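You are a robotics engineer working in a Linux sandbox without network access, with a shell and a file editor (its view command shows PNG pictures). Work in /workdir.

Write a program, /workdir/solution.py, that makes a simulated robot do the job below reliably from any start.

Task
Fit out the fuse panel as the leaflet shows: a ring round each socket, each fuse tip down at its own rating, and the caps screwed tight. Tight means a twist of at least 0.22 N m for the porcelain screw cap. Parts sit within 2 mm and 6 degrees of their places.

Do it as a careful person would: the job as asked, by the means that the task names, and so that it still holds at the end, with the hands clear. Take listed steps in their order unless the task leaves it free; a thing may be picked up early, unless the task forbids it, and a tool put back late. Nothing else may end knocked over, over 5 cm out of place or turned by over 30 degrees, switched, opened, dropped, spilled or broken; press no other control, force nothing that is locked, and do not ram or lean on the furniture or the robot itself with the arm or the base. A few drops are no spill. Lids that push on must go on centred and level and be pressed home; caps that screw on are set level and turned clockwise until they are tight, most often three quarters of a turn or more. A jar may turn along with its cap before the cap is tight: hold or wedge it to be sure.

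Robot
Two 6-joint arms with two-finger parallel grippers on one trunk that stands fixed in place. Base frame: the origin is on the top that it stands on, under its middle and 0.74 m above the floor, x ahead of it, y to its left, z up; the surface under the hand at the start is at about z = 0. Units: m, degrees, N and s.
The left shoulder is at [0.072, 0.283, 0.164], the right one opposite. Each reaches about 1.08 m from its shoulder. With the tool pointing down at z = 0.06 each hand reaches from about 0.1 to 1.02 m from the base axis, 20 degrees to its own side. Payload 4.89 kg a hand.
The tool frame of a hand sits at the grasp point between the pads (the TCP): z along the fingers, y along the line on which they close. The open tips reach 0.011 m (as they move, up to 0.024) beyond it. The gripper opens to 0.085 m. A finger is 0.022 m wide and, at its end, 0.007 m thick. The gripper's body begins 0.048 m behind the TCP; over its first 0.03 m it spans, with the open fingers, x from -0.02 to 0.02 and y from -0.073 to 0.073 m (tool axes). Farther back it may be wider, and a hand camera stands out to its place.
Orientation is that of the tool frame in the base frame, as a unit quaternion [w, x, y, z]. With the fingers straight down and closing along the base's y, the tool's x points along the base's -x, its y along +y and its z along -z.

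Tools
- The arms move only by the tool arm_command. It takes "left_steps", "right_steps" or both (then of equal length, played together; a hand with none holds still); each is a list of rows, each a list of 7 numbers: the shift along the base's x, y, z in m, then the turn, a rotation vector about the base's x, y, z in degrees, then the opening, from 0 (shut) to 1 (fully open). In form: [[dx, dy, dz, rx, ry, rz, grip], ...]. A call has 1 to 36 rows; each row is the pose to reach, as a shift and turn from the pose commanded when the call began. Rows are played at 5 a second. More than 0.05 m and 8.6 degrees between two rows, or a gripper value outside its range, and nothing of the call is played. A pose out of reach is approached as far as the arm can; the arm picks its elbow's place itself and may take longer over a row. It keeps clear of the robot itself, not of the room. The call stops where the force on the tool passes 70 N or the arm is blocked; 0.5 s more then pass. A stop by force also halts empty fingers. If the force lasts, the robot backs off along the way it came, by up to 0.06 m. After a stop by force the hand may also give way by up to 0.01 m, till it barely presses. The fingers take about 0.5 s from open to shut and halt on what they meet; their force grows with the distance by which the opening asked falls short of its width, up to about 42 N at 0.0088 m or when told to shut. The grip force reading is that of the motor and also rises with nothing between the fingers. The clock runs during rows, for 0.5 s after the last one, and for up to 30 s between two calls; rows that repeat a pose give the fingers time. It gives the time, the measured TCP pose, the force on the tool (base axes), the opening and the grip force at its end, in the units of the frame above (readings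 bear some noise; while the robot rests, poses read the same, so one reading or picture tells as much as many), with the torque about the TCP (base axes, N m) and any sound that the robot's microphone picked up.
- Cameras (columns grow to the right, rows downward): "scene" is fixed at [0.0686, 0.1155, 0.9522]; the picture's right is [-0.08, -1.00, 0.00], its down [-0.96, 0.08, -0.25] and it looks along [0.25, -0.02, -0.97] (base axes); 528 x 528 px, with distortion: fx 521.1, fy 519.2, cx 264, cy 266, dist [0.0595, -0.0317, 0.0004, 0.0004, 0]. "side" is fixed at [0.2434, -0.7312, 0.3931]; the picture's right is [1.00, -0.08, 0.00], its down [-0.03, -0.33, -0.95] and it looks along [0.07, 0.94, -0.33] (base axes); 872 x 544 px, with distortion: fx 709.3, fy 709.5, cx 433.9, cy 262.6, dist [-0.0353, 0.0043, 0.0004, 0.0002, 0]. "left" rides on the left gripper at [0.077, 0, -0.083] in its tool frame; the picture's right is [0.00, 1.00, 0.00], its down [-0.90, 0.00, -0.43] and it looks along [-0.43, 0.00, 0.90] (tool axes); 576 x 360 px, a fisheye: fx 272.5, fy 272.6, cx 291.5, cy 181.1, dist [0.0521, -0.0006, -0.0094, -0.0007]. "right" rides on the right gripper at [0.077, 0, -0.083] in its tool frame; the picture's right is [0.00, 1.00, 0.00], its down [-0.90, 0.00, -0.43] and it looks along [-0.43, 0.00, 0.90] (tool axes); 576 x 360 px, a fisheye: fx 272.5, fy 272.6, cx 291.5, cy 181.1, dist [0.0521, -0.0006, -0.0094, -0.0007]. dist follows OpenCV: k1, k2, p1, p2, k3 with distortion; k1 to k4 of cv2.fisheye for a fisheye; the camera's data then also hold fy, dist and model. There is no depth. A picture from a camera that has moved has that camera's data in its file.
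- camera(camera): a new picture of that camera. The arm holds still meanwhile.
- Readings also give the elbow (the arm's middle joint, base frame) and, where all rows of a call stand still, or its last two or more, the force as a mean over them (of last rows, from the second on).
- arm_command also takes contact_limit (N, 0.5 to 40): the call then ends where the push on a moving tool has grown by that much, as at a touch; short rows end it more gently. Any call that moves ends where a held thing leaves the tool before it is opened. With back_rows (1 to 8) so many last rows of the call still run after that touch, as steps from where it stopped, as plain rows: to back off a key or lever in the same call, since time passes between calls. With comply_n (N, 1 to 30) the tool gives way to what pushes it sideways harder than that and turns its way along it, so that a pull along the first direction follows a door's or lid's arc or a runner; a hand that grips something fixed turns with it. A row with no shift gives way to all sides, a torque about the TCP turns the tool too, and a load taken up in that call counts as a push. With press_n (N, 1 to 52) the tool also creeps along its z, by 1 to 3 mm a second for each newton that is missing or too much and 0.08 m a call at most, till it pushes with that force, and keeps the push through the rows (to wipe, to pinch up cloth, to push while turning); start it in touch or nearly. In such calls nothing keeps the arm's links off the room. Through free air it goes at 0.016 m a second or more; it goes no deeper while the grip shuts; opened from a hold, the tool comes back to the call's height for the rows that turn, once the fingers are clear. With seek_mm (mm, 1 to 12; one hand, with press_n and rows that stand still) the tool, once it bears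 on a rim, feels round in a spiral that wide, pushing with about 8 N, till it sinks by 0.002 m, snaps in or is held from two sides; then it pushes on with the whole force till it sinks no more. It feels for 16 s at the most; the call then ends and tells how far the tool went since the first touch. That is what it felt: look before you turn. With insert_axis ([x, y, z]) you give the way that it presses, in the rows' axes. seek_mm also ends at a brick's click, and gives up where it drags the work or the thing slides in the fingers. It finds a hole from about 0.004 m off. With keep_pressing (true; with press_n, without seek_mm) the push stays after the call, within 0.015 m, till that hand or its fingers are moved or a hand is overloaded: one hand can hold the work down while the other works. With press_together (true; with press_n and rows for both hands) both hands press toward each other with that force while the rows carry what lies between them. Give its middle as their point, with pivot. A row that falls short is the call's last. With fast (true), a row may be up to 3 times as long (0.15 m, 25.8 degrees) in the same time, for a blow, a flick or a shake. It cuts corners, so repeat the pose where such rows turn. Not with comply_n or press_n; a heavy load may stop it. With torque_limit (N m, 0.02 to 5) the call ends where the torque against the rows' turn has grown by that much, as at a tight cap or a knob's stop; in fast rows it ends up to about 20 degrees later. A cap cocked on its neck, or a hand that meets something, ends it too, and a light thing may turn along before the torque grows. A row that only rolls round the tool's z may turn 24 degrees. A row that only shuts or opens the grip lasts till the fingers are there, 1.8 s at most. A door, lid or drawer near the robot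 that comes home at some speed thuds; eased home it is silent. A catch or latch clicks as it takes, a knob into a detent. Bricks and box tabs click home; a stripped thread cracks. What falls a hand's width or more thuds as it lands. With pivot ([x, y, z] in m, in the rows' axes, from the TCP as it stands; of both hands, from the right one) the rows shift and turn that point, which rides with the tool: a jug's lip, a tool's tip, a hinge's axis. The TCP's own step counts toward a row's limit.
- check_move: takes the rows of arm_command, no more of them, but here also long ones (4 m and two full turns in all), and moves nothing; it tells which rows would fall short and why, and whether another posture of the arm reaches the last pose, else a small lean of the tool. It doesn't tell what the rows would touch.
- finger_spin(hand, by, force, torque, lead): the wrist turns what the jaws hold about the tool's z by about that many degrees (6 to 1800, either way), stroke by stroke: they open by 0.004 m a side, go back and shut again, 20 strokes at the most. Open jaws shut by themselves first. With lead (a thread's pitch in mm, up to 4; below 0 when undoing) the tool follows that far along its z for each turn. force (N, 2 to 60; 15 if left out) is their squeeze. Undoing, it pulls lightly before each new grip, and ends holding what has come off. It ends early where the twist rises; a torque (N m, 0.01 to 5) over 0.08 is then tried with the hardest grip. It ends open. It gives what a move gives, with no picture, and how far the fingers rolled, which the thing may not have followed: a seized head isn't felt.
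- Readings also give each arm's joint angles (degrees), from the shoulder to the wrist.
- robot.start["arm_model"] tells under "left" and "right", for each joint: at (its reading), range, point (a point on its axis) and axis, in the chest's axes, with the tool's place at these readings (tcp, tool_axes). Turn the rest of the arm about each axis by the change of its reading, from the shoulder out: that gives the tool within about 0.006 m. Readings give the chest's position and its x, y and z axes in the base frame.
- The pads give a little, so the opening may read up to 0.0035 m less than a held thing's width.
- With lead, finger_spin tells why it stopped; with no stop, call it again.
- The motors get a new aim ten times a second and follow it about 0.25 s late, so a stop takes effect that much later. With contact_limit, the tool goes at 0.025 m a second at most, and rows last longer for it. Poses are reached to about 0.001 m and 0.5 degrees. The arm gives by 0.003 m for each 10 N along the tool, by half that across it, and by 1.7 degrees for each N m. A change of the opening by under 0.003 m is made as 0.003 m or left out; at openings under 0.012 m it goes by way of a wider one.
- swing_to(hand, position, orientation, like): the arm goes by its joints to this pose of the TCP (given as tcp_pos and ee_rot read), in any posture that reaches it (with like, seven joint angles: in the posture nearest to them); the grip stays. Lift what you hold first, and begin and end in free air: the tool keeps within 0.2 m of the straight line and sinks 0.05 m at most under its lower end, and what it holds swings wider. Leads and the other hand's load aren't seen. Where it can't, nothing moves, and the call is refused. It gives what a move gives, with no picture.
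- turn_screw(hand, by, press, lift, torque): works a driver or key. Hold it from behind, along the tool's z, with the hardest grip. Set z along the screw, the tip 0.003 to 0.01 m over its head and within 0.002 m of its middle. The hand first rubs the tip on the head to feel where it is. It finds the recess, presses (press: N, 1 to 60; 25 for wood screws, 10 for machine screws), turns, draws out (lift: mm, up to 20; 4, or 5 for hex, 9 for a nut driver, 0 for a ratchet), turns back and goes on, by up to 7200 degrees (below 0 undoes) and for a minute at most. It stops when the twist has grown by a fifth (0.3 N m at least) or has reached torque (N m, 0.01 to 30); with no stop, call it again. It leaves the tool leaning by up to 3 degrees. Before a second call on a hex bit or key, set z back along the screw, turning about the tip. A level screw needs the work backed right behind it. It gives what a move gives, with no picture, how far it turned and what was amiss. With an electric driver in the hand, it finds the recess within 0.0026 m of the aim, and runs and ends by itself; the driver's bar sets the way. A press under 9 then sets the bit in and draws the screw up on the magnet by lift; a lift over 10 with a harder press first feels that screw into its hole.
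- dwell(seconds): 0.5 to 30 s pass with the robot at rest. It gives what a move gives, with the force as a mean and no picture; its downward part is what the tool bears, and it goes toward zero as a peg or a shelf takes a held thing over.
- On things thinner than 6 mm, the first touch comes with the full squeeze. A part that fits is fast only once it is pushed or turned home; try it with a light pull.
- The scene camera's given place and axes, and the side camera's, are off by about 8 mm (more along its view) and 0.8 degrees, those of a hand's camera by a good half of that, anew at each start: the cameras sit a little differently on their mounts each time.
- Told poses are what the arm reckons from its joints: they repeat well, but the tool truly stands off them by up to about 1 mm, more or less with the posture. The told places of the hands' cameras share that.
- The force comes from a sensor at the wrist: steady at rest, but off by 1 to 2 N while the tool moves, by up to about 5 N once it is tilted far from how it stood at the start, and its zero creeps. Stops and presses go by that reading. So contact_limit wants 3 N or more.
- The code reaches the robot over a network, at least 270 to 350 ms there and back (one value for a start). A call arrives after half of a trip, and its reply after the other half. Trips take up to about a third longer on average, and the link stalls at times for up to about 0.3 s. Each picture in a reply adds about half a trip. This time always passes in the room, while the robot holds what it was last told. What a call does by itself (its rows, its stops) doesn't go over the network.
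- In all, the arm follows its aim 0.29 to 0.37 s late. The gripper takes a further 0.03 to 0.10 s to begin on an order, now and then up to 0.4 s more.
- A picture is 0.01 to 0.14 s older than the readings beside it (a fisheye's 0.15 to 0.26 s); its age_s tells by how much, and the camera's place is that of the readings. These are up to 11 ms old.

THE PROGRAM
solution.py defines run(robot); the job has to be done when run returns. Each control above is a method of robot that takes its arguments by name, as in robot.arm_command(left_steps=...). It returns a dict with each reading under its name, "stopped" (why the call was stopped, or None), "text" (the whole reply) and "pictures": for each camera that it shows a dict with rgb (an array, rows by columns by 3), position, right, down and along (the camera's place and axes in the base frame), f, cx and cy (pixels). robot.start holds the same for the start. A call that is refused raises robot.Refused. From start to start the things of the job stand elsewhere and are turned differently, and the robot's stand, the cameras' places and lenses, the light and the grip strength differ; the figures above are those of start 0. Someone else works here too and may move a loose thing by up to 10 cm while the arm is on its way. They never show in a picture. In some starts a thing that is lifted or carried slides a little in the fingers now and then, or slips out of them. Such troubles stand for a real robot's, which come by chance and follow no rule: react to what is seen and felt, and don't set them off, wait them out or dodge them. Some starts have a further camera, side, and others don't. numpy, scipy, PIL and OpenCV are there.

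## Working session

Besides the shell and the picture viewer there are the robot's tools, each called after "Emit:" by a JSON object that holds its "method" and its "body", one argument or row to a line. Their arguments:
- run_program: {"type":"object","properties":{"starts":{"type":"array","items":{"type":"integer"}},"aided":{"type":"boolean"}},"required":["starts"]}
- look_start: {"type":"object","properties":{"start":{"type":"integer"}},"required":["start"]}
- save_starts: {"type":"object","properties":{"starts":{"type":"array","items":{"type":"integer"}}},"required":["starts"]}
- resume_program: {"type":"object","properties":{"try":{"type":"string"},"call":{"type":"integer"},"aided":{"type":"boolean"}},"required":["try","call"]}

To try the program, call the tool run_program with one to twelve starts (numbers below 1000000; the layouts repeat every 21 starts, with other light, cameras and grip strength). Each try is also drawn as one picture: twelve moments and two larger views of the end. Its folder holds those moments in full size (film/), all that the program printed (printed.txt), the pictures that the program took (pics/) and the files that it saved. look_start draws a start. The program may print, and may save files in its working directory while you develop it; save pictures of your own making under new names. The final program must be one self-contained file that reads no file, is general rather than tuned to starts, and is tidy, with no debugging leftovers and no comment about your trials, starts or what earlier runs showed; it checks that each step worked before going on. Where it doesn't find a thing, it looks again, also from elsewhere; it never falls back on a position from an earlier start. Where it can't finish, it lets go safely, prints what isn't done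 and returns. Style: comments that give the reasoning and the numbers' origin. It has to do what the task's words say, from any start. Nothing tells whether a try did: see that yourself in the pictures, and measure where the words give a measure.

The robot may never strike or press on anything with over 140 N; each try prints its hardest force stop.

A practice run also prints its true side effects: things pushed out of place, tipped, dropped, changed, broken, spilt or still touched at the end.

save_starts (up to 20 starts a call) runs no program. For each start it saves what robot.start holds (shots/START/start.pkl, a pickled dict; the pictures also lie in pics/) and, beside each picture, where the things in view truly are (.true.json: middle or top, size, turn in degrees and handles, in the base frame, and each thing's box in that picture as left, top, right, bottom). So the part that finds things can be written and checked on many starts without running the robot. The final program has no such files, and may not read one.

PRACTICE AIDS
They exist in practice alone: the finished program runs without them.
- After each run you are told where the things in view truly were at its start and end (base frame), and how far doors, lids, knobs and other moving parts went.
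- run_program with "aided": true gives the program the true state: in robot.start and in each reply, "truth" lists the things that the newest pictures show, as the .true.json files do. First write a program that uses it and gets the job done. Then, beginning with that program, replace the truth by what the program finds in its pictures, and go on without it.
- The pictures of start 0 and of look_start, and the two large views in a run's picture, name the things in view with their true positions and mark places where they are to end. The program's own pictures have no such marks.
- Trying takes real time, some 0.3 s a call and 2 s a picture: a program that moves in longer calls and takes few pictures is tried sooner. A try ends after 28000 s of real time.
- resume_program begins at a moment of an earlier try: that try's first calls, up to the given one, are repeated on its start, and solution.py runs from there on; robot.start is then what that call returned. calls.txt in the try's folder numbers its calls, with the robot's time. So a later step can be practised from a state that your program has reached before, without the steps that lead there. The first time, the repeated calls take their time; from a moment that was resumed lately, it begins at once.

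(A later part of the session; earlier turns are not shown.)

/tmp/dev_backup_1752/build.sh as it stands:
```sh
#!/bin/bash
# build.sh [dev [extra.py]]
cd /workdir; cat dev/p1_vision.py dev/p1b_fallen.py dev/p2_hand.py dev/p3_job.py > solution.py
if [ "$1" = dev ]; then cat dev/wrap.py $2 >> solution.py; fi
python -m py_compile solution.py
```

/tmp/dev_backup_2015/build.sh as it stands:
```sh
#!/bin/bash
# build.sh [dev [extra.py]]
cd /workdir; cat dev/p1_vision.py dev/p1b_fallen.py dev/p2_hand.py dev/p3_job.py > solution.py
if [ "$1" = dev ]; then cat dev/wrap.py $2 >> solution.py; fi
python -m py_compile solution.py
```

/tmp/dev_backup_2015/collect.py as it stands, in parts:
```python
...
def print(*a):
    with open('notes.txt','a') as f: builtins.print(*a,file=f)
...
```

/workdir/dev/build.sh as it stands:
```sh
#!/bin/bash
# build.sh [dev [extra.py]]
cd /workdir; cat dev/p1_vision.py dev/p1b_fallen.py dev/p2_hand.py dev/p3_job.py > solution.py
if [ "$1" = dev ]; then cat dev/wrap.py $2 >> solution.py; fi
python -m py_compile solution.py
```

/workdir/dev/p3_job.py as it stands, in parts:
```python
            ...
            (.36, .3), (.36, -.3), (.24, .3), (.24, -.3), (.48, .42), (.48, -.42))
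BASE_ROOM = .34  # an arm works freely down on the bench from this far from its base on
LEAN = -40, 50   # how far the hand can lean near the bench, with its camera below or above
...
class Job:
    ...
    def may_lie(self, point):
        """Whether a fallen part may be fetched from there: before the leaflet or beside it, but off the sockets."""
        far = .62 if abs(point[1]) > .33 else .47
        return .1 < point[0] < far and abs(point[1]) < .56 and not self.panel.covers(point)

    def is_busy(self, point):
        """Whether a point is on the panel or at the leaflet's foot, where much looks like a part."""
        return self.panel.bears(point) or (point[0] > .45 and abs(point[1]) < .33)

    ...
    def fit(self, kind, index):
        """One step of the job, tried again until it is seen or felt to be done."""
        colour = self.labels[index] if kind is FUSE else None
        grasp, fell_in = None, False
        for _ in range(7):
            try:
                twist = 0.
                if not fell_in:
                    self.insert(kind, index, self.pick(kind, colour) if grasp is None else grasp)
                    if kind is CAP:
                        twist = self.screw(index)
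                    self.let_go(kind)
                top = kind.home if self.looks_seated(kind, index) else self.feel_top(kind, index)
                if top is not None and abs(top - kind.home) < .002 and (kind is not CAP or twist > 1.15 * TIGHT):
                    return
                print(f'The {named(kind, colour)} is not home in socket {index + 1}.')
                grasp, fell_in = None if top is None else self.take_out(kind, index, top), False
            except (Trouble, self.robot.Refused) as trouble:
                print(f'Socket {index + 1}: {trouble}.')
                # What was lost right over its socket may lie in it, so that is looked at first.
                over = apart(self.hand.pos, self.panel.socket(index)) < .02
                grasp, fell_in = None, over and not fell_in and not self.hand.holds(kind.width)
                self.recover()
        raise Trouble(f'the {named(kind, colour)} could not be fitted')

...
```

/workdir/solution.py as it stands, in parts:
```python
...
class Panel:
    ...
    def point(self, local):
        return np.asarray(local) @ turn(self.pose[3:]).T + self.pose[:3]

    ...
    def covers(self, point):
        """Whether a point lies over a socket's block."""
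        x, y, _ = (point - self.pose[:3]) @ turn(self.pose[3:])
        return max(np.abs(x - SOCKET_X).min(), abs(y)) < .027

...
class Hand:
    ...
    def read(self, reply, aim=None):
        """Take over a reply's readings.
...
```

View /workdir/view/e218.png

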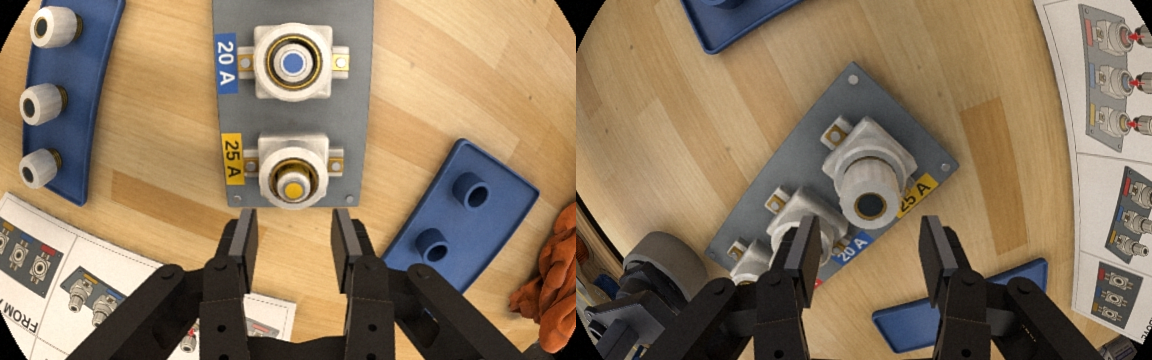

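```bash
cd /workdir && python - <<'E'
p='dev/p3_job.py'; s=open(p).read()
s=s.replace('''BASE_ROOM = .34 ''','''# The free bench: from the trunk out to the shelves and its side edges, less what the leaflet may take up.
BENCH_X, BENCH_Y = (.1, .62), .56
LEAFLET_X, LEAFLET_Y = (.45, .47), .33  # where its foot runs across the bench, and how far to either side
BASE_ROOM = .34 ''')
s=s.replace('''        far = .62 if abs(point[1]) > .33 else .47
        return .1 < point[0] < far and abs(point[1]) < .56 and not self.panel.covers(point)
''','''        far = BENCH_X[1] if abs(point[1]) > LEAFLET_Y else LEAFLET_X[1]
        return BENCH_X[0] < point[0] < far and abs(point[1]) < BENCH_Y and not self.panel.covers(point)
''')
s=s.replace("(point[0] > .45 and abs(point[1]) < .33)","(point[0] > LEAFLET_X[0] and abs(point[1]) < LEAFLET_Y)")
s=s.replace('''        except (Trouble, self.robot.Refused) as trouble:
            print(f'Giving up: {trouble}.')''','''        except Exception as trouble:  # whatever it is, the hand has to let go and get clear
            print(f'Giving up: {trouble}.')''')
open(p,'w').write(s)
E
sed -n 1,20p dev/p3_job.py; dev/build.sh && awk 'length>118' solution.py; python -m pyflakes solution.py 2>&1 | head; grep -nE "open\(|pickle|truth|aided|TODO|debug|start [0-9]|trial|earlier run" solution.py; grep -n "print(" solution.py; wc -l solution.py
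```

```text
# ------------------------------------------------------------------ the job

CARRY_Z = .145   # at this height of the TCP a held part clears a cap on the panel
SURVEY_Z = .24   # from here a picture takes in about half a metre of bench
# Where to look from: first over the middle of the bench before the robot, then round about.
LOOKOUTS = ((.26, 0), (.26, .2), (.26, -.2), (.36, .12), (.36, -.12), (.2, .1), (.2, -.1),
            (.36, .3), (.36, -.3), (.24, .3), (.24, -.3), (.48, .42), (.48, -.42))
# The free bench: from the trunk out to the shelves and its side edges, less what the leaflet may take up.
BENCH_X, BENCH_Y = (.1, .62), .56
LEAFLET_X, LEAFLET_Y = (.45, .47), .33  # where its foot runs across the bench, and how far to either side
BASE_ROOM = .34  # an arm works freely down on the bench from this far from its base on
LEAN = -40, 50   # how far the hand can lean near the bench, with its camera below or above
PLAY = .013      # how much wider than a fallen part the fingers open; it is found to 2 mm
TIGHT = .22      # N m, as the task asks


def named(kind, colour):
    return f'{RATINGS[colour]} fuse' if kind is FUSE else kind.name
python3.13: No module named pyflakes
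1218:                print(f'The {named(kind, colour)} has fallen over and is stood up again.')
1489:                print(f'The {named(kind, colour)} is not home in socket {index + 1}.')
1492:                print(f'Socket {index + 1}: {trouble}.')
1509:            print(f'Giving up: {trouble}.')
1514:            print(f'The hand is not clear: {trouble}.')
1521:        print('Not done:', ', '.join(f'{kind.name} in socket {index + 1}' for kind, index in left))
1523:        print('All three sockets have their ring, their fuse and a tight cap.')
1523 solution.py
```

Emit:
{"method": "run_program", "body": {
  "starts": [222,223,224,225,226,227,228,229,230,4001,5002,6003]
}}

```text
start 222: the program ran to its end; ended at 542 s after 215 calls; force stops 0; side effects: none; picture: runs/027_start222/film.png
truly, at the start (base frame, m): fuse panel middle [0.265, 0.003, 0.027], turned 3.0 degrees; porcelain ring middle [0.148, 0.246, 0.01], turned 136.0 degrees; ten amp fuse middle [0.311, 0.194, 0.029], turned -90.0 degrees; porcelain ring middle [0.311, 0.266, 0.014], turned -90.0 degrees; twenty amp fuse middle [0.381, 0.194, 0.029], turned -90.0 degrees; porcelain ring middle [0.381, 0.266, 0.014], turned -90.0 degrees; twenty-five amp fuse middle [0.241, 0.194, 0.029], turned -90.0 degrees; porcelain screw cap middle [0.24, -0.187, 0.025], turned 92.0 degrees; porcelain screw cap middle [0.31, -0.184, 0.025], turned 92.0 degrees; porcelain screw cap middle [0.38, -0.181, 0.025], turned 92.0 degrees; box of terminals middle [0.748, -0.169, 0.215], turned -90.0 degrees; box of terminals middle [0.748, -0.167, 0.165], turned -91.0 degrees; box of crimp lugs middle [0.738, -0.015, 0.2], turned -91.0 degrees; box of crimp lugs middle [0.738, -0.016, 0.16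], turned -90.0 degrees; fuse panel leaflet middle [0.57, 0.025, 0.133], turned -90.0 degrees; box of wood screws middle [0.733, 0.544, 0.23], turned -91.0 degrees
truly, at the end (base frame, m): fuse panel middle [0.263, 0.005, 0.027], turned 3.0 degrees; porcelain ring middle [0.186, 0.002, 0.042], turned 18.0 degrees; ten amp fuse middle [0.185, 0.002, 0.041], turned -88.0 degrees; porcelain ring middle [0.264, 0.005, 0.042], turned -117.0 degrees; twenty amp fuse middle [0.264, 0.005, 0.041], turned -88.0 degrees; porcelain ring middle [0.341, 0.009, 0.042], turned -117.0 degrees; twenty-five amp fuse middle [0.341, 0.01, 0.041], turned -88.0 degrees; porcelain screw cap middle [0.186, 0.001, 0.063], turned 104.0 degrees; porcelain screw cap middle [0.263, 0.005, 0.063], turned 103.0 degrees; porcelain screw cap middle [0.341, 0.009, 0.063], turned 104.0 degrees; fuse panel leaflet middle [0.57, 0.025, 0.133], turned -90.0 degrees; fuse cap tray middle [0.31, -0.184, 0.006], turned -88.0 degrees; fuse tray middle [0.311, 0.23, 0.014], turned -90.0 degrees; box of crimp lugs middle [0.738, -0.015, 0.2], turned -91.0 degrees; box of crimp lugs middle [0.738, -0.016, 0.16], turned -90.0 degrees; box of wood screws middle [0.733, 0.126, 0.17], turned -91.0 degrees
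All three sockets have their ring, their fuse and a tight cap.

start 223: the program ran to its end; ended at 574 s after 222 calls; force stops 0; side effects: none; picture: runs/027_start223/film.png
truly, at the start (base frame, m): fuse panel middle [0.294, -0.027, 0.027], turned -1.0 degrees; porcelain ring middle [0.158, 0.234, 0.01], turned -177.0 degrees; ten amp fuse middle [0.311, 0.194, 0.029], turned -90.0 degrees; porcelain ring middle [0.311, 0.266, 0.014], turned -90.0 degrees; twenty amp fuse middle [0.381, 0.194, 0.029], turned -90.0 degrees; porcelain ring middle [0.381, 0.266, 0.014], turned -90.0 degrees; twenty-five amp fuse middle [0.241, 0.194, 0.029], turned -90.0 degrees; porcelain screw cap middle [0.23, -0.227, 0.025], turned 109.0 degrees; porcelain screw cap middle [0.296, -0.205, 0.025], turned 109.0 degrees; porcelain screw cap middle [0.363, -0.182, 0.025], turned 109.0 degrees; box of terminals middle [0.748, -0.169, 0.215], turned -90.0 degrees; box of terminals middle [0.748, -0.167, 0.165], turned -91.0 degrees; box of crimp lugs middle [0.738, -0.015, 0.2], turned -91.0 degrees; box of crimp lugs middle [0.738, 0.417, 0.16], turned -91.0 degrees; fuse panel leaflet middle [0.552, -0.018, 0.133], turned -89.0 degrees; box of wood screws middle [0.733, 0.544, 0.23], turned -91.0 degrees
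truly, at the end (base frame, m): fuse panel middle [0.293, -0.024, 0.027], turned -1.0 degrees; porcelain ring middle [0.215, -0.023, 0.042], turned 162.0 degrees; ten amp fuse middle [0.215, -0.023, 0.041], turned -91.0 degrees; porcelain ring middle [0.294, -0.025, 0.042], turned -61.0 degrees; twenty amp fuse middle [0.293, -0.025, 0.041], turned -78.0 degrees; porcelain ring middle [0.371, -0.026, 0.042], turned -71.0 degrees; twenty-five amp fuse middle [0.371, -0.026, 0.041], turned -92.0 degrees; porcelain screw cap middle [0.215, -0.023, 0.063], turned 114.0 degrees; porcelain screw cap middle [0.293, -0.024, 0.063], turned 59.0 degrees; porcelain screw cap middle [0.371, -0.026, 0.063], turned 116.0 degrees; fuse panel leaflet middle [0.552, -0.018, 0.133], turned -89.0 degrees; fuse cap tray middle [0.296, -0.205, 0.006], turned -71.0 degrees; fuse tray middle [0.311, 0.23, 0.014], turned -90.0 degrees; box of crimp lugs middle [0.738, -0.015, 0.2], turned -91.0 degrees; box of crimp lugs middle [0.738, -0.016, 0.16], turned -90.0 degrees; box of wood screws middle [0.733, 0.126, 0.17], turned -91.0 degrees
All three sockets have their ring, their fuse and a tight cap.

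start 224: the program ran to its end; ended at 589 s after 209 calls; force stops 0; side effects: none; picture: runs/027_start224/film.png
truly, at the start (base frame, m): fuse panel middle [0.277, -0.026, 0.027], turned -93.0 degrees; porcelain ring middle [0.149, 0.236, 0.01], turned -140.0 degrees; ten amp fuse middle [0.311, 0.194, 0.029], turned -90.0 degrees; porcelain ring middle [0.311, 0.266, 0.014], turned -90.0 degrees; twenty amp fuse middle [0.381, 0.194, 0.029], turned -90.0 degrees; porcelain ring middle [0.381, 0.266, 0.014], turned -90.0 degrees; twenty-five amp fuse middle [0.241, 0.194, 0.029], turned -90.0 degrees; porcelain screw cap middle [0.232, -0.227, 0.025], turned 87.0 degrees; porcelain screw cap middle [0.302, -0.231, 0.025], turned 87.0 degrees; porcelain screw cap middle [0.372, -0.234, 0.025], turned 87.0 degrees; box of terminals middle [0.748, -0.169, 0.215], turned -90.0 degrees; box of terminals middle [0.748, -0.167, 0.165], turned -91.0 degrees; box of crimp lugs middle [0.738, -0.015, 0.2], turned -91.0 degrees; fuse panel leaflet middle [0.555, -0.018, 0.133], turned -90.0 degrees; box of crimp lugs middle [0.738, -0.016, 0.16], turned -90.0 degrees; box of crimp lugs middle [0.738, 0.417, 0.16], turned -91.0 degrees
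truly, at the end (base frame, m): fuse panel middle [0.275, -0.025, 0.027], turned -93.0 degrees; porcelain ring middle [0.279, 0.054, 0.042], turned -74.0 degrees; ten amp fuse middle [0.28, 0.053, 0.041], turned -18.0 degrees; porcelain ring middle [0.275, -0.024, 0.042], turned -33.0 degrees; twenty amp fuse middle [0.275, -0.025, 0.041], turned -18.0 degrees; porcelain ring middle [0.271, -0.102, 0.042], turned -33.0 degrees; twenty-five amp fuse middle [0.271, -0.103, 0.041], turned -18.0 degrees; porcelain screw cap middle [0.279, 0.053, 0.063], turned -37.0 degrees; porcelain screw cap middle [0.275, -0.025, 0.063], turned -5.0 degrees; porcelain screw cap middle [0.271, -0.103, 0.063], turned -4.0 degrees; fuse cap tray middle [0.302, -0.231, 0.006], turned -93.0 degrees; fuse panel leaflet middle [0.555, -0.018, 0.133], turned -90.0 degrees; fuse tray middle [0.311, 0.23, 0.014], turned -90.0 degrees
All three sockets have their ring, their fuse and a tight cap.

start 225: the program ran to its end; ended at 563 s after 211 calls; force stops 0; side effects: none; picture: runs/027_start225/film.png
truly, at the start (base frame, m): fuse panel middle [0.28, -0.069, 0.027], turned 11.0 degrees; porcelain ring middle [0.145, 0.212, 0.01], turned 120.0 degrees; ten amp fuse middle [0.311, 0.194, 0.029], turned -90.0 degrees; porcelain ring middle [0.311, 0.266, 0.014], turned -90.0 degrees; twenty amp fuse middle [0.381, 0.194, 0.029], turned -90.0 degrees; porcelain ring middle [0.381, 0.266, 0.014], turned -90.0 degrees; twenty-five amp fuse middle [0.241, 0.194, 0.029], turned -90.0 degrees; porcelain screw cap middle [0.243, -0.244, 0.025], turned 90.0 degrees; porcelain screw cap middle [0.313, -0.244, 0.025], turned 90.0 degrees; porcelain screw cap middle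 [0.383, -0.244, 0.025], turned 90.0 degrees; box of terminals middle [0.748, -0.169, 0.215], turned -90.0 degrees; box of terminals middle [0.748, 0.265, 0.165], turned -89.0 degrees; box of crimp lugs middle [0.738, -0.015, 0.2], turned -91.0 degrees; box of crimp lugs middle [0.738, 0.417, 0.16], turned -91.0 degrees; box of terminals middle [0.748, -0.167, 0.165], turned -91.0 degrees; fuse panel leaflet middle [0.563, -0.018, 0.133], turned -91.0 degrees
truly, at the end (base frame, m): fuse panel middle [0.28, -0.068, 0.027], turned 11.0 degrees; porcelain ring middle [0.203, -0.083, 0.042], turned 18.0 degrees; ten amp fuse middle [0.203, -0.083, 0.041], turned -94.0 degrees; porcelain ring middle [0.281, -0.068, 0.042], turned -109.0 degrees; twenty amp fuse middle [0.279, -0.068, 0.041], turned -94.0 degrees; porcelain ring middle [0.356, -0.053, 0.042], turned -115.0 degrees; twenty-five amp fuse middle [0.356, -0.053, 0.041], turned -94.0 degrees; porcelain screw cap middle [0.203, -0.083, 0.063], turned 107.0 degrees; porcelain screw cap middle [0.28, -0.068, 0.063], turned 108.0 degrees; porcelain screw cap middle [0.356, -0.052, 0.063], turned 103.0 degrees; fuse panel leaflet middle [0.563, -0.018, 0.133], turned -91.0 degrees; fuse cap tray middle [0.313, -0.244, 0.006], turned -90.0 degrees; fuse tray middle [0.311, 0.23, 0.014], turned -90.0 degrees; box of crimp lugs middle [0.738, -0.015, 0.2], turned -91.0 degrees; box of crimp lugs middle [0.738, -0.016, 0.16], turned -90.0 degrees; box of terminals middle [0.748, -0.169, 0.215], turned -90.0 degrees
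All three sockets have their ring, their fuse and a tight cap.

start 226: the program ran to its end; ended at 605 s after 232 calls; force stops 0; side effects: none; picture: runs/027_start226/film.png
truly, at the start (base frame, m): fuse panel middle [0.28, 0.042, 0.027], turned -168.0 degrees; porcelain ring middle [0.226, 0.33, 0.01], turned 92.0 degrees; ten amp fuse middle [0.311, 0.194, 0.029], turned -90.0 degrees; porcelain ring middle [0.311, 0.266, 0.014], turned -90.0 degrees; twenty amp fuse middle [0.381, 0.194, 0.029], turned -90.0 degrees; porcelain ring middle [0.381, 0.266, 0.014], turned -90.0 degrees; twenty-five amp fuse middle [0.241, 0.194, 0.029], turned -90.0 degrees; porcelain screw cap middle [0.226, -0.174, 0.025], turned 91.0 degrees; porcelain screw cap middle [0.296, -0.172, 0.025], turned 91.0 degrees; porcelain screw cap middle [0.366, -0.17, 0.025], turned 91.0 degrees; box of wood screws middle [0.733, 0.544, 0.23], turned -91.0 degrees; box of wood screws middle [0.733, 0.545, 0.17], turned -90.0 degrees; box of crimp lugs middle [0.738, -0.015, 0.2], turned -91.0 degrees; box of crimp lugs middle [0.738, 0.417, 0.16], turned -91.0 degrees; box of wood screws middle [0.817, 0.546, 0.23], turned -90.0 degrees; fuse panel leaflet middle [0.563, -0.046, 0.133], turned -92.0 degrees
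truly, at the end (base frame, m): fuse panel middle [0.28, 0.043, 0.027], turned -168.0 degrees; porcelain ring middle [0.356, 0.06, 0.042], turned -57.0 degrees; ten amp fuse middle [0.355, 0.06, 0.041], turned -92.0 degrees; porcelain ring middle [0.28, 0.044, 0.042], turned -108.0 degrees; twenty amp fuse middle [0.279, 0.043, 0.041], turned -95.0 degrees; porcelain ring middle [0.204, 0.028, 0.042], turned -73.0 degrees; twenty-five amp fuse middle [0.203, 0.027, 0.041], turned -93.0 degrees; porcelain screw cap middle [0.356, 0.06, 0.063], turned 111.0 degrees; porcelain screw cap middle [0.28, 0.043, 0.063], turned 110.0 degrees; porcelain screw cap middle [0.203, 0.027, 0.063], turned -110.0 degrees; fuse cap tray middle [0.296, -0.172, 0.006], turned -89.0 degrees; fuse tray middle [0.311, 0.23, 0.014], turned -90.0 degrees; fuse panel leaflet middle [0.563, -0.046, 0.133], turned -92.0 degrees
All three sockets have their ring, their fuse and a tight cap.

start 227: the program ran to its end; ended at 550 s after 207 calls; force stops 0; side effects: none; picture: runs/027_start227/film.png
truly, at the start (base frame, m): fuse panel middle [0.293, -0.014, 0.027], turned -138.0 degrees; porcelain ring middle [0.159, 0.214, 0.01], turned -23.0 degrees; ten amp fuse middle [0.311, 0.194, 0.029], turned -90.0 degrees; porcelain ring middle [0.311, 0.266, 0.014], turned -90.0 degrees; twenty amp fuse middle [0.381, 0.194, 0.029], turned -90.0 degrees; porcelain ring middle [0.381, 0.266, 0.014], turned -90.0 degrees; twenty-five amp fuse middle [0.241, 0.194, 0.029], turned -90.0 degrees; porcelain screw cap middle [0.231, -0.242, 0.025], turned 92.0 degrees; porcelain screw cap middle [0.301, -0.24, 0.025], turned 92.0 degrees; porcelain screw cap middle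 [0.371, -0.237, 0.025], turned 92.0 degrees; fuse panel leaflet middle [0.557, -0.005, 0.133], turned -86.0 degrees; box of crimp lugs middle [0.738, -0.015, 0.2], turned -91.0 degrees; box of terminals middle [0.748, -0.169, 0.215], turned -90.0 degrees; box of crimp lugs middle [0.738, -0.016, 0.16], turned -90.0 degrees; box of crimp lugs middle [0.738, 0.417, 0.16], turned -91.0 degrees; box of terminals middle [0.748, -0.167, 0.165], turned -91.0 degrees
truly, at the end (base frame, m): fuse panel middle [0.292, -0.012, 0.027], turned -138.0 degrees; porcelain ring middle [0.35, 0.041, 0.042], turned -2.0 degrees; ten amp fuse middle [0.349, 0.04, 0.041], turned -64.0 degrees; porcelain ring middle [0.292, -0.011, 0.042], turned -79.0 degrees; twenty amp fuse middle [0.292, -0.012, 0.041], turned -64.0 degrees; porcelain ring middle [0.233, -0.063, 0.042], turned -79.0 degrees; twenty-five amp fuse middle [0.233, -0.064, 0.041], turned -64.0 degrees; porcelain screw cap middle [0.35, 0.04, 0.063], turned 131.0 degrees; porcelain screw cap middle [0.292, -0.012, 0.063], turned 142.0 degrees; porcelain screw cap middle [0.234, -0.064, 0.063], turned 129.0 degrees; fuse cap tray middle [0.301, -0.24, 0.006], turned -88.0 degrees; fuse panel leaflet middle [0.557, -0.005, 0.133], turned -86.0 degrees; fuse tray middle [0.311, 0.23, 0.014], turned -90.0 degrees
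All three sockets have their ring, their fuse and a tight cap.

start 228: the program ran to its end; ended at 676 s after 283 calls; force stops 0; side effects: none; picture: runs/027_start228/film.png
truly, at the start (base frame, m): fuse panel middle [0.293, -0.014, 0.027], turned -115.0 degrees; porcelain ring middle [0.216, 0.34, 0.01], turned 43.0 degrees; ten amp fuse middle [0.311, 0.194, 0.029], turned -90.0 degrees; porcelain ring middle [0.311, 0.266, 0.014], turned -90.0 degrees; twenty amp fuse middle [0.381, 0.194, 0.029], turned -90.0 degrees; porcelain ring middle [0.381, 0.266, 0.014], turned -90.0 degrees; twenty-five amp fuse middle [0.241, 0.194, 0.029], turned -90.0 degrees; porcelain screw cap middle [0.237, -0.227, 0.025], turned 85.0 degrees; porcelain screw cap middle [0.307, -0.233, 0.025], turned 85.0 degrees; porcelain screw cap middle [0.377, -0.239, 0.025], turned 85.0 degrees; box of terminals middle [0.748, -0.169, 0.215], turned -90.0 degrees; box of terminals middle [0.748, -0.167, 0.165], turned -91.0 degrees; fuse panel leaflet middle [0.566, 0.015, 0.133], turned -91.0 degrees; box of crimp lugs middle [0.738, -0.015, 0.2], turned -91.0 degrees; box of crimp lugs middle [0.738, -0.016, 0.16], turned -90.0 degrees; box of crimp lugs middle [0.738, 0.417, 0.16], turned -91.0 degrees
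truly, at the end (base frame, m): fuse panel middle [0.292, -0.012, 0.027], turned -115.0 degrees; porcelain ring middle [0.259, -0.083, 0.042], turned -40.0 degrees; ten amp fuse middle [0.325, 0.058, 0.041], turned -39.0 degrees; porcelain ring middle [0.325, 0.059, 0.042], turned -55.0 degrees; twenty amp fuse middle [0.292, -0.013, 0.041], turned -40.0 degrees; porcelain ring middle [0.292, -0.012, 0.042], turned -61.0 degrees; twenty-five amp fuse middle [0.259, -0.083, 0.041], turned -39.0 degrees; porcelain screw cap middle [0.325, 0.059, 0.063], turned 158.0 degrees; porcelain screw cap middle [0.292, -0.012, 0.063], turned -22.0 degrees; porcelain screw cap middle [0.259, -0.083, 0.063], turned -22.0 degrees; fuse cap tray middle [0.307, -0.233, 0.006], turned -95.0 degrees; fuse panel leaflet middle [0.566, 0.015, 0.133], turned -91.0 degrees; fuse tray middle [0.311, 0.23, 0.014], turned -90.0 degrees
Socket 1: the right arm was stopped: stopped in row 11 (right hand): the held thing left the tool; the commanded pose is now the measured one.
The ring has fallen over and is stood up again.
All three sockets have their ring, their fuse and a tight cap.

start 229: the program ran to its end; ended at 543 s after 208 calls; force stops 0; side effects: none; picture: runs/027_start229/film.png
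truly, at the start (base frame, m): fuse panel middle [0.263, 0.026, 0.027], turned 20.0 degrees; porcelain ring middle [0.172, 0.213, 0.01], turned -136.0 degrees; ten amp fuse middle [0.311, 0.194, 0.029], turned -90.0 degrees; porcelain ring middle [0.311, 0.266, 0.014], turned -90.0 degrees; twenty amp fuse middle [0.381, 0.194, 0.029], turned -90.0 degrees; porcelain ring middle [0.381, 0.266, 0.014], turned -90.0 degrees; twenty-five amp fuse middle [0.241, 0.194, 0.029], turned -90.0 degrees; porcelain screw cap middle [0.242, -0.18, 0.025], turned 68.0 degrees; porcelain screw cap middle [0.307, -0.206, 0.025], turned 68.0 degrees; porcelain screw cap middle [0.372, -0.232, 0.025], turned 68.0 degrees; box of wood screws middle [0.733, 0.544, 0.23], turned -91.0 degrees; box of crimp lugs middle [0.738, 0.417, 0.16], turned -91.0 degrees; box of terminals middle [0.748, -0.169, 0.215], turned -90.0 degrees; box of crimp lugs middle [0.738, -0.015, 0.2], turned -91.0 degrees; box of wood screws middle [0.733, 0.545, 0.17], turned -90.0 degrees; fuse panel leaflet middle [0.556, -0.096, 0.133], turned -93.0 degrees
truly, at the end (base frame, m): fuse panel middle [0.262, 0.028, 0.027], turned 20.0 degrees; porcelain ring middle [0.189, 0.002, 0.042], turned -136.0 degrees; ten amp fuse middle [0.189, 0.002, 0.041], turned -86.0 degrees; porcelain ring middle [0.263, 0.029, 0.042], turned -101.0 degrees; twenty amp fuse middle [0.261, 0.028, 0.041], turned -56.0 degrees; porcelain ring middle [0.336, 0.055, 0.042], turned -101.0 degrees; twenty-five amp fuse middle [0.335, 0.055, 0.041], turned -86.0 degrees; porcelain screw cap middle [0.189, 0.002, 0.063], turned 93.0 degrees; porcelain screw cap middle [0.262, 0.028, 0.063], turned 95.0 degrees; porcelain screw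 cap middle [0.335, 0.055, 0.063], turned 97.0 degrees; fuse tray middle [0.311, 0.23, 0.014], turned -90.0 degrees; fuse panel leaflet middle [0.556, -0.096, 0.133], turned -93.0 degrees; fuse cap tray middle [0.307, -0.206, 0.006], turned -112.0 degrees; box of wood screws middle [0.733, 0.126, 0.17], turned -91.0 degrees; box of crimp lugs middle [0.738, -0.015, 0.2], turned -91.0 degrees; box of crimp lugs middle [0.738, -0.016, 0.16], turned -90.0 degrees
All three sockets have their ring, their fuse and a tight cap.

start 230: the program ran to its end; ended at 593 s after 212 calls; force stops 0; side effects: none; picture: runs/027_start230/film.png
truly, at the start (base frame, m): fuse panel middle [0.278, -0.024, 0.027], turned 42.0 degrees; porcelain ring middle [0.147, 0.319, 0.01], turned 108.0 degrees; ten amp fuse middle [0.311, 0.194, 0.029], turned -90.0 degrees; porcelain ring middle [0.311, 0.266, 0.014], turned -90.0 degrees; twenty amp fuse middle [0.381, 0.194, 0.029], turned -90.0 degrees; porcelain ring middle [0.381, 0.266, 0.014], turned -90.0 degrees; twenty-five amp fuse middle [0.241, 0.194, 0.029], turned -90.0 degrees; porcelain screw cap middle [0.227, -0.246, 0.025], turned 89.0 degrees; porcelain screw cap middle [0.297, -0.248, 0.025], turned 89.0 degrees; porcelain screw cap middle [0.367, -0.249, 0.025], turned 89.0 degrees; box of terminals middle [0.748, -0.169, 0.215], turned -90.0 degrees; fuse panel leaflet middle [0.557, -0.032, 0.133], turned -91.0 degrees; box of crimp lugs middle [0.738, -0.015, 0.2], turned -91.0 degrees; box of terminals middle [0.748, -0.167, 0.165], turned -91.0 degrees; box of crimp lugs middle [0.738, -0.016, 0.16], turned -90.0 degrees; box of crimp lugs middle [0.738, 0.417, 0.16], turned -91.0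 degrees
truly, at the end (base frame, m): fuse panel middle [0.277, -0.023, 0.027], turned 42.0 degrees; porcelain ring middle [0.219, -0.075, 0.042], turned 20.0 degrees; ten amp fuse middle [0.219, -0.074, 0.041], turned -63.0 degrees; porcelain ring middle [0.278, -0.022, 0.042], turned -78.0 degrees; twenty amp fuse middle [0.277, -0.023, 0.041], turned -62.0 degrees; porcelain ring middle [0.335, 0.029, 0.042], turned -78.0 degrees; twenty-five amp fuse middle [0.335, 0.029, 0.041], turned -63.0 degrees; porcelain screw cap middle [0.219, -0.075, 0.063], turned 136.0 degrees; porcelain screw cap middle [0.277, -0.023, 0.063], turned -105.0 degrees; porcelain screw cap middle [0.335, 0.029, 0.063], turned 137.0 degrees; fuse panel leaflet middle [0.557, -0.032, 0.133], turned -91.0 degrees; fuse tray middle [0.311, 0.23, 0.014], turned -90.0 degrees; fuse cap tray middle [0.297, -0.248, 0.006], turned -91.0 degrees; box of crimp lugs middle [0.738, -0.015, 0.2], turned -91.0 degrees; box of crimp lugs middle [0.738, -0.016, 0.16], turned -90.0 degrees; box of wood screws middle [0.733, 0.126, 0.17], turned -91.0 degrees
All three sockets have their ring, their fuse and a tight cap.

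start 4001: the program ran to its end; ended at 544 s after 208 calls; force stops 0; side effects: none; picture: runs/027_start4001/film.png
truly, at the start (base frame, m): fuse panel middle [0.273, -0.028, 0.027], turned 30.0 degrees; porcelain ring middle [0.153, 0.224, 0.01], turned -3.0 degrees; ten amp fuse middle [0.311, 0.194, 0.029], turned -90.0 degrees; porcelain ring middle [0.311, 0.266, 0.014], turned -90.0 degrees; twenty amp fuse middle [0.381, 0.194, 0.029], turned -90.0 degrees; porcelain ring middle [0.381, 0.266, 0.014], turned -90.0 degrees; twenty-five amp fuse middle [0.241, 0.194, 0.029], turned -90.0 degrees; porcelain screw cap middle [0.241, -0.221, 0.025], turned 89.0 degrees; porcelain screw cap middle [0.311, -0.222, 0.025], turned 89.0 degrees; porcelain screw cap middle [0.381, -0.223, 0.025], turned 89.0 degrees; fuse panel leaflet middle [0.547, -0.087, 0.133], turned -87.0 degrees; box of crimp lugs middle [0.738, -0.015, 0.2], turned -91.0 degrees; box of terminals middle [0.748, -0.169, 0.215], turned -90.0 degrees; box of crimp lugs middle [0.738, -0.016, 0.16], turned -90.0 degrees; box of terminals middle [0.748, -0.167, 0.165], turned -91.0 degrees; box of terminals middle [0.748, 0.265, 0.165], turned -89.0 degrees
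truly, at the end (base frame, m): fuse panel middle [0.273, -0.027, 0.027], turned 30.0 degrees; porcelain ring middle [0.205, -0.067, 0.042], turned 7.0 degrees; ten amp fuse middle [0.205, -0.067, 0.041], turned -74.0 degrees; porcelain ring middle [0.274, -0.027, 0.042], turned -90.0 degrees; twenty amp fuse middle [0.272, -0.028, 0.041], turned -74.0 degrees; porcelain ring middle [0.34, 0.012, 0.042], turned -89.0 degrees; twenty-five amp fuse middle [0.34, 0.012, 0.041], turned -74.0 degrees; porcelain screw cap middle [0.205, -0.067, 0.063], turned 127.0 degrees; porcelain screw cap middle [0.273, -0.027, 0.063], turned 102.0 degrees; porcelain screw cap middle [0.34, 0.012, 0.063], turned 126.0 degrees; fuse panel leaflet middle [0.547, -0.087, 0.133], turned -87.0 degrees; fuse tray middle [0.311, 0.23, 0.014], turned -90.0 degrees; fuse cap tray middle [0.311, -0.222, 0.006], turned -91.0 degrees; box of crimp lugs middle [0.738, -0.015, 0.2], turned -91.0 degrees; box of crimp lugs middle [0.738, -0.016, 0.16], turned -90.0 degrees; box of wood screws middle [0.733, 0.126, 0.17], turned -91.0 degrees
All three sockets have their ring, their fuse and a tight cap.

start 5002: the program ran to its end; ended at 724 s after 318 calls; force stops 0; side effects: none; picture: runs/027_start5002/film.png
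truly, at the start (base frame, m): fuse panel middle [0.283, 0.025, 0.027], turned -161.0 degrees; porcelain ring middle [0.241, 0.266, 0.014], turned -90.0 degrees; ten amp fuse middle [0.311, 0.194, 0.029], turned -90.0 degrees; porcelain ring middle [0.311, 0.266, 0.014], turned -90.0 degrees; twenty amp fuse middle [0.381, 0.194, 0.029], turned -90.0 degrees; porcelain ring middle [0.381, 0.266, 0.014], turned -90.0 degrees; twenty-five amp fuse middle [0.241, 0.194, 0.029], turned -90.0 degrees; porcelain screw cap middle [0.24, -0.241, 0.025], turned 101.0 degrees; porcelain screw cap middle [0.308, -0.227, 0.025], turned 101.0 degrees; porcelain screw cap middle [0.377, -0.214, 0.025], turned 101.0 degrees; box of wood screws middle [0.733, 0.544, 0.23], turned -91.0 degrees; box of crimp lugs middle [0.738, 0.417, 0.16], turned -91.0 degrees; box of crimp lugs middle [0.738, -0.015, 0.2], turned -91.0 degrees; box of terminals middle [0.748, -0.169, 0.215], turned -90.0 degrees; box of crimp lugs middle [0.738, -0.016, 0.16], turned -90.0 degrees; fuse panel leaflet middle [0.562, 0.008, 0.133], turned -92.0 degrees
truly, at the end (base frame, m): fuse panel middle [0.283, 0.026, 0.027], turned -161.0 degrees; porcelain ring middle [0.356, 0.052, 0.042], turned -119.0 degrees; ten amp fuse middle [0.356, 0.052, 0.041], turned -86.0 degrees; porcelain ring middle [0.283, 0.026, 0.042], turned -101.0 degrees; twenty amp fuse middle [0.283, 0.026, 0.041], turned -85.0 degrees; porcelain ring middle [0.209, 0.0, 0.042], turned -100.0 degrees; twenty-five amp fuse middle [0.209, 0.0, 0.041], turned -86.0 degrees; porcelain screw cap middle [0.209, 0.0, 0.063], turned -25.0 degrees; porcelain screw cap middle [0.356, 0.052, 0.063], turned 128.0 degrees; porcelain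 screw cap middle [0.283, 0.026, 0.063], turned 129.0 degrees; fuse tray middle [0.311, 0.23, 0.014], turned -90.0 degrees; fuse cap tray middle [0.308, -0.227, 0.006], turned -79.0 degrees; fuse panel leaflet middle [0.562, 0.008, 0.133], turned -92.0 degrees
Socket 1: the left arm was stopped: stopped in row 4 (left hand): the held thing left the tool; the commanded pose is now the measured one.
The cap has fallen over and is stood up again.
All three sockets have their ring, their fuse and a tight cap.

start 6003: the program ran to its end; ended at 583 s after 208 calls; force stops 0; side effects: none; picture: runs/027_start6003/film.png
truly, at the start (base frame, m): fuse panel middle [0.293, -0.014, 0.027], turned -115.0 degrees; porcelain ring middle [0.216, 0.34, 0.01], turned 43.0 degrees; ten amp fuse middle [0.311, 0.194, 0.029], turned -90.0 degrees; porcelain ring middle [0.311, 0.266, 0.014], turned -90.0 degrees; twenty amp fuse middle [0.381, 0.194, 0.029], turned -90.0 degrees; porcelain ring middle [0.381, 0.266, 0.014], turned -90.0 degrees; twenty-five amp fuse middle [0.241, 0.194, 0.029], turned -90.0 degrees; porcelain screw cap middle [0.237, -0.227, 0.025], turned 85.0 degrees; porcelain screw cap middle [0.307, -0.233, 0.025], turned 85.0 degrees; porcelain screw cap middle [0.377, -0.239, 0.025], turned 85.0 degrees; box of terminals middle [0.748, 0.265, 0.165], turned -89.0 degrees; box of crimp lugs middle [0.738, 0.417, 0.16], turned -91.0 degrees; box of terminals middle [0.748, -0.169, 0.215], turned -90.0 degrees; box of terminals middle [0.748, -0.167, 0.165], turned -91.0 degrees; box of crimp lugs middle [0.738, -0.015, 0.2], turned -91.0 degrees; box of wood screws middle [0.733, 0.544, 0.23], turned -91.0 degrees
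truly, at the end (base frame, m): fuse panel middle [0.291, -0.012, 0.027], turned -115.0 degrees; porcelain ring middle [0.324, 0.058, 0.042], turned -42.0 degrees; ten amp fuse middle [0.324, 0.058, 0.041], turned -40.0 degrees; porcelain ring middle [0.292, -0.012, 0.042], turned -55.0 degrees; twenty amp fuse middle [0.291, -0.012, 0.041], turned -40.0 degrees; porcelain ring middle [0.259, -0.083, 0.042], turned -48.0 degrees; twenty-five amp fuse middle [0.258, -0.083, 0.041], turned -40.0 degrees; porcelain screw cap middle [0.324, 0.058, 0.063], turned 156.0 degrees; porcelain screw cap middle [0.291, -0.012, 0.063], turned -25.0 degrees; porcelain screw cap middle [0.258, -0.083, 0.063], turned -116.0 degrees; fuse cap tray middle [0.307, -0.233, 0.006], turned -95.0 degrees; fuse panel leaflet middle [0.566, 0.015, 0.133], turned -91.0 degrees; fuse tray middle [0.311, 0.23, 0.014], turned -90.0 degrees
All three sockets have their ring, their fuse and a tight cap.
```

```bash
cd /workdir && tail -12 runs/027_start5002/calls.txt | cut -c1-220; cmp solution.py runs/027_start5002/solution.py && echo same
```

```text
307 634.8 s camera
308 636.4 s arm_command
309 638.3 s arm_command
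310 712.1 s finger_spin
311 713.4 s arm_command
312 715.4 s arm_command
313 717.0 s arm_command
314 718.3 s arm_command
315 719.8 s arm_command
316 720.1 s camera
317 721.9 s arm_command
318 723.6 s arm_command
same
```

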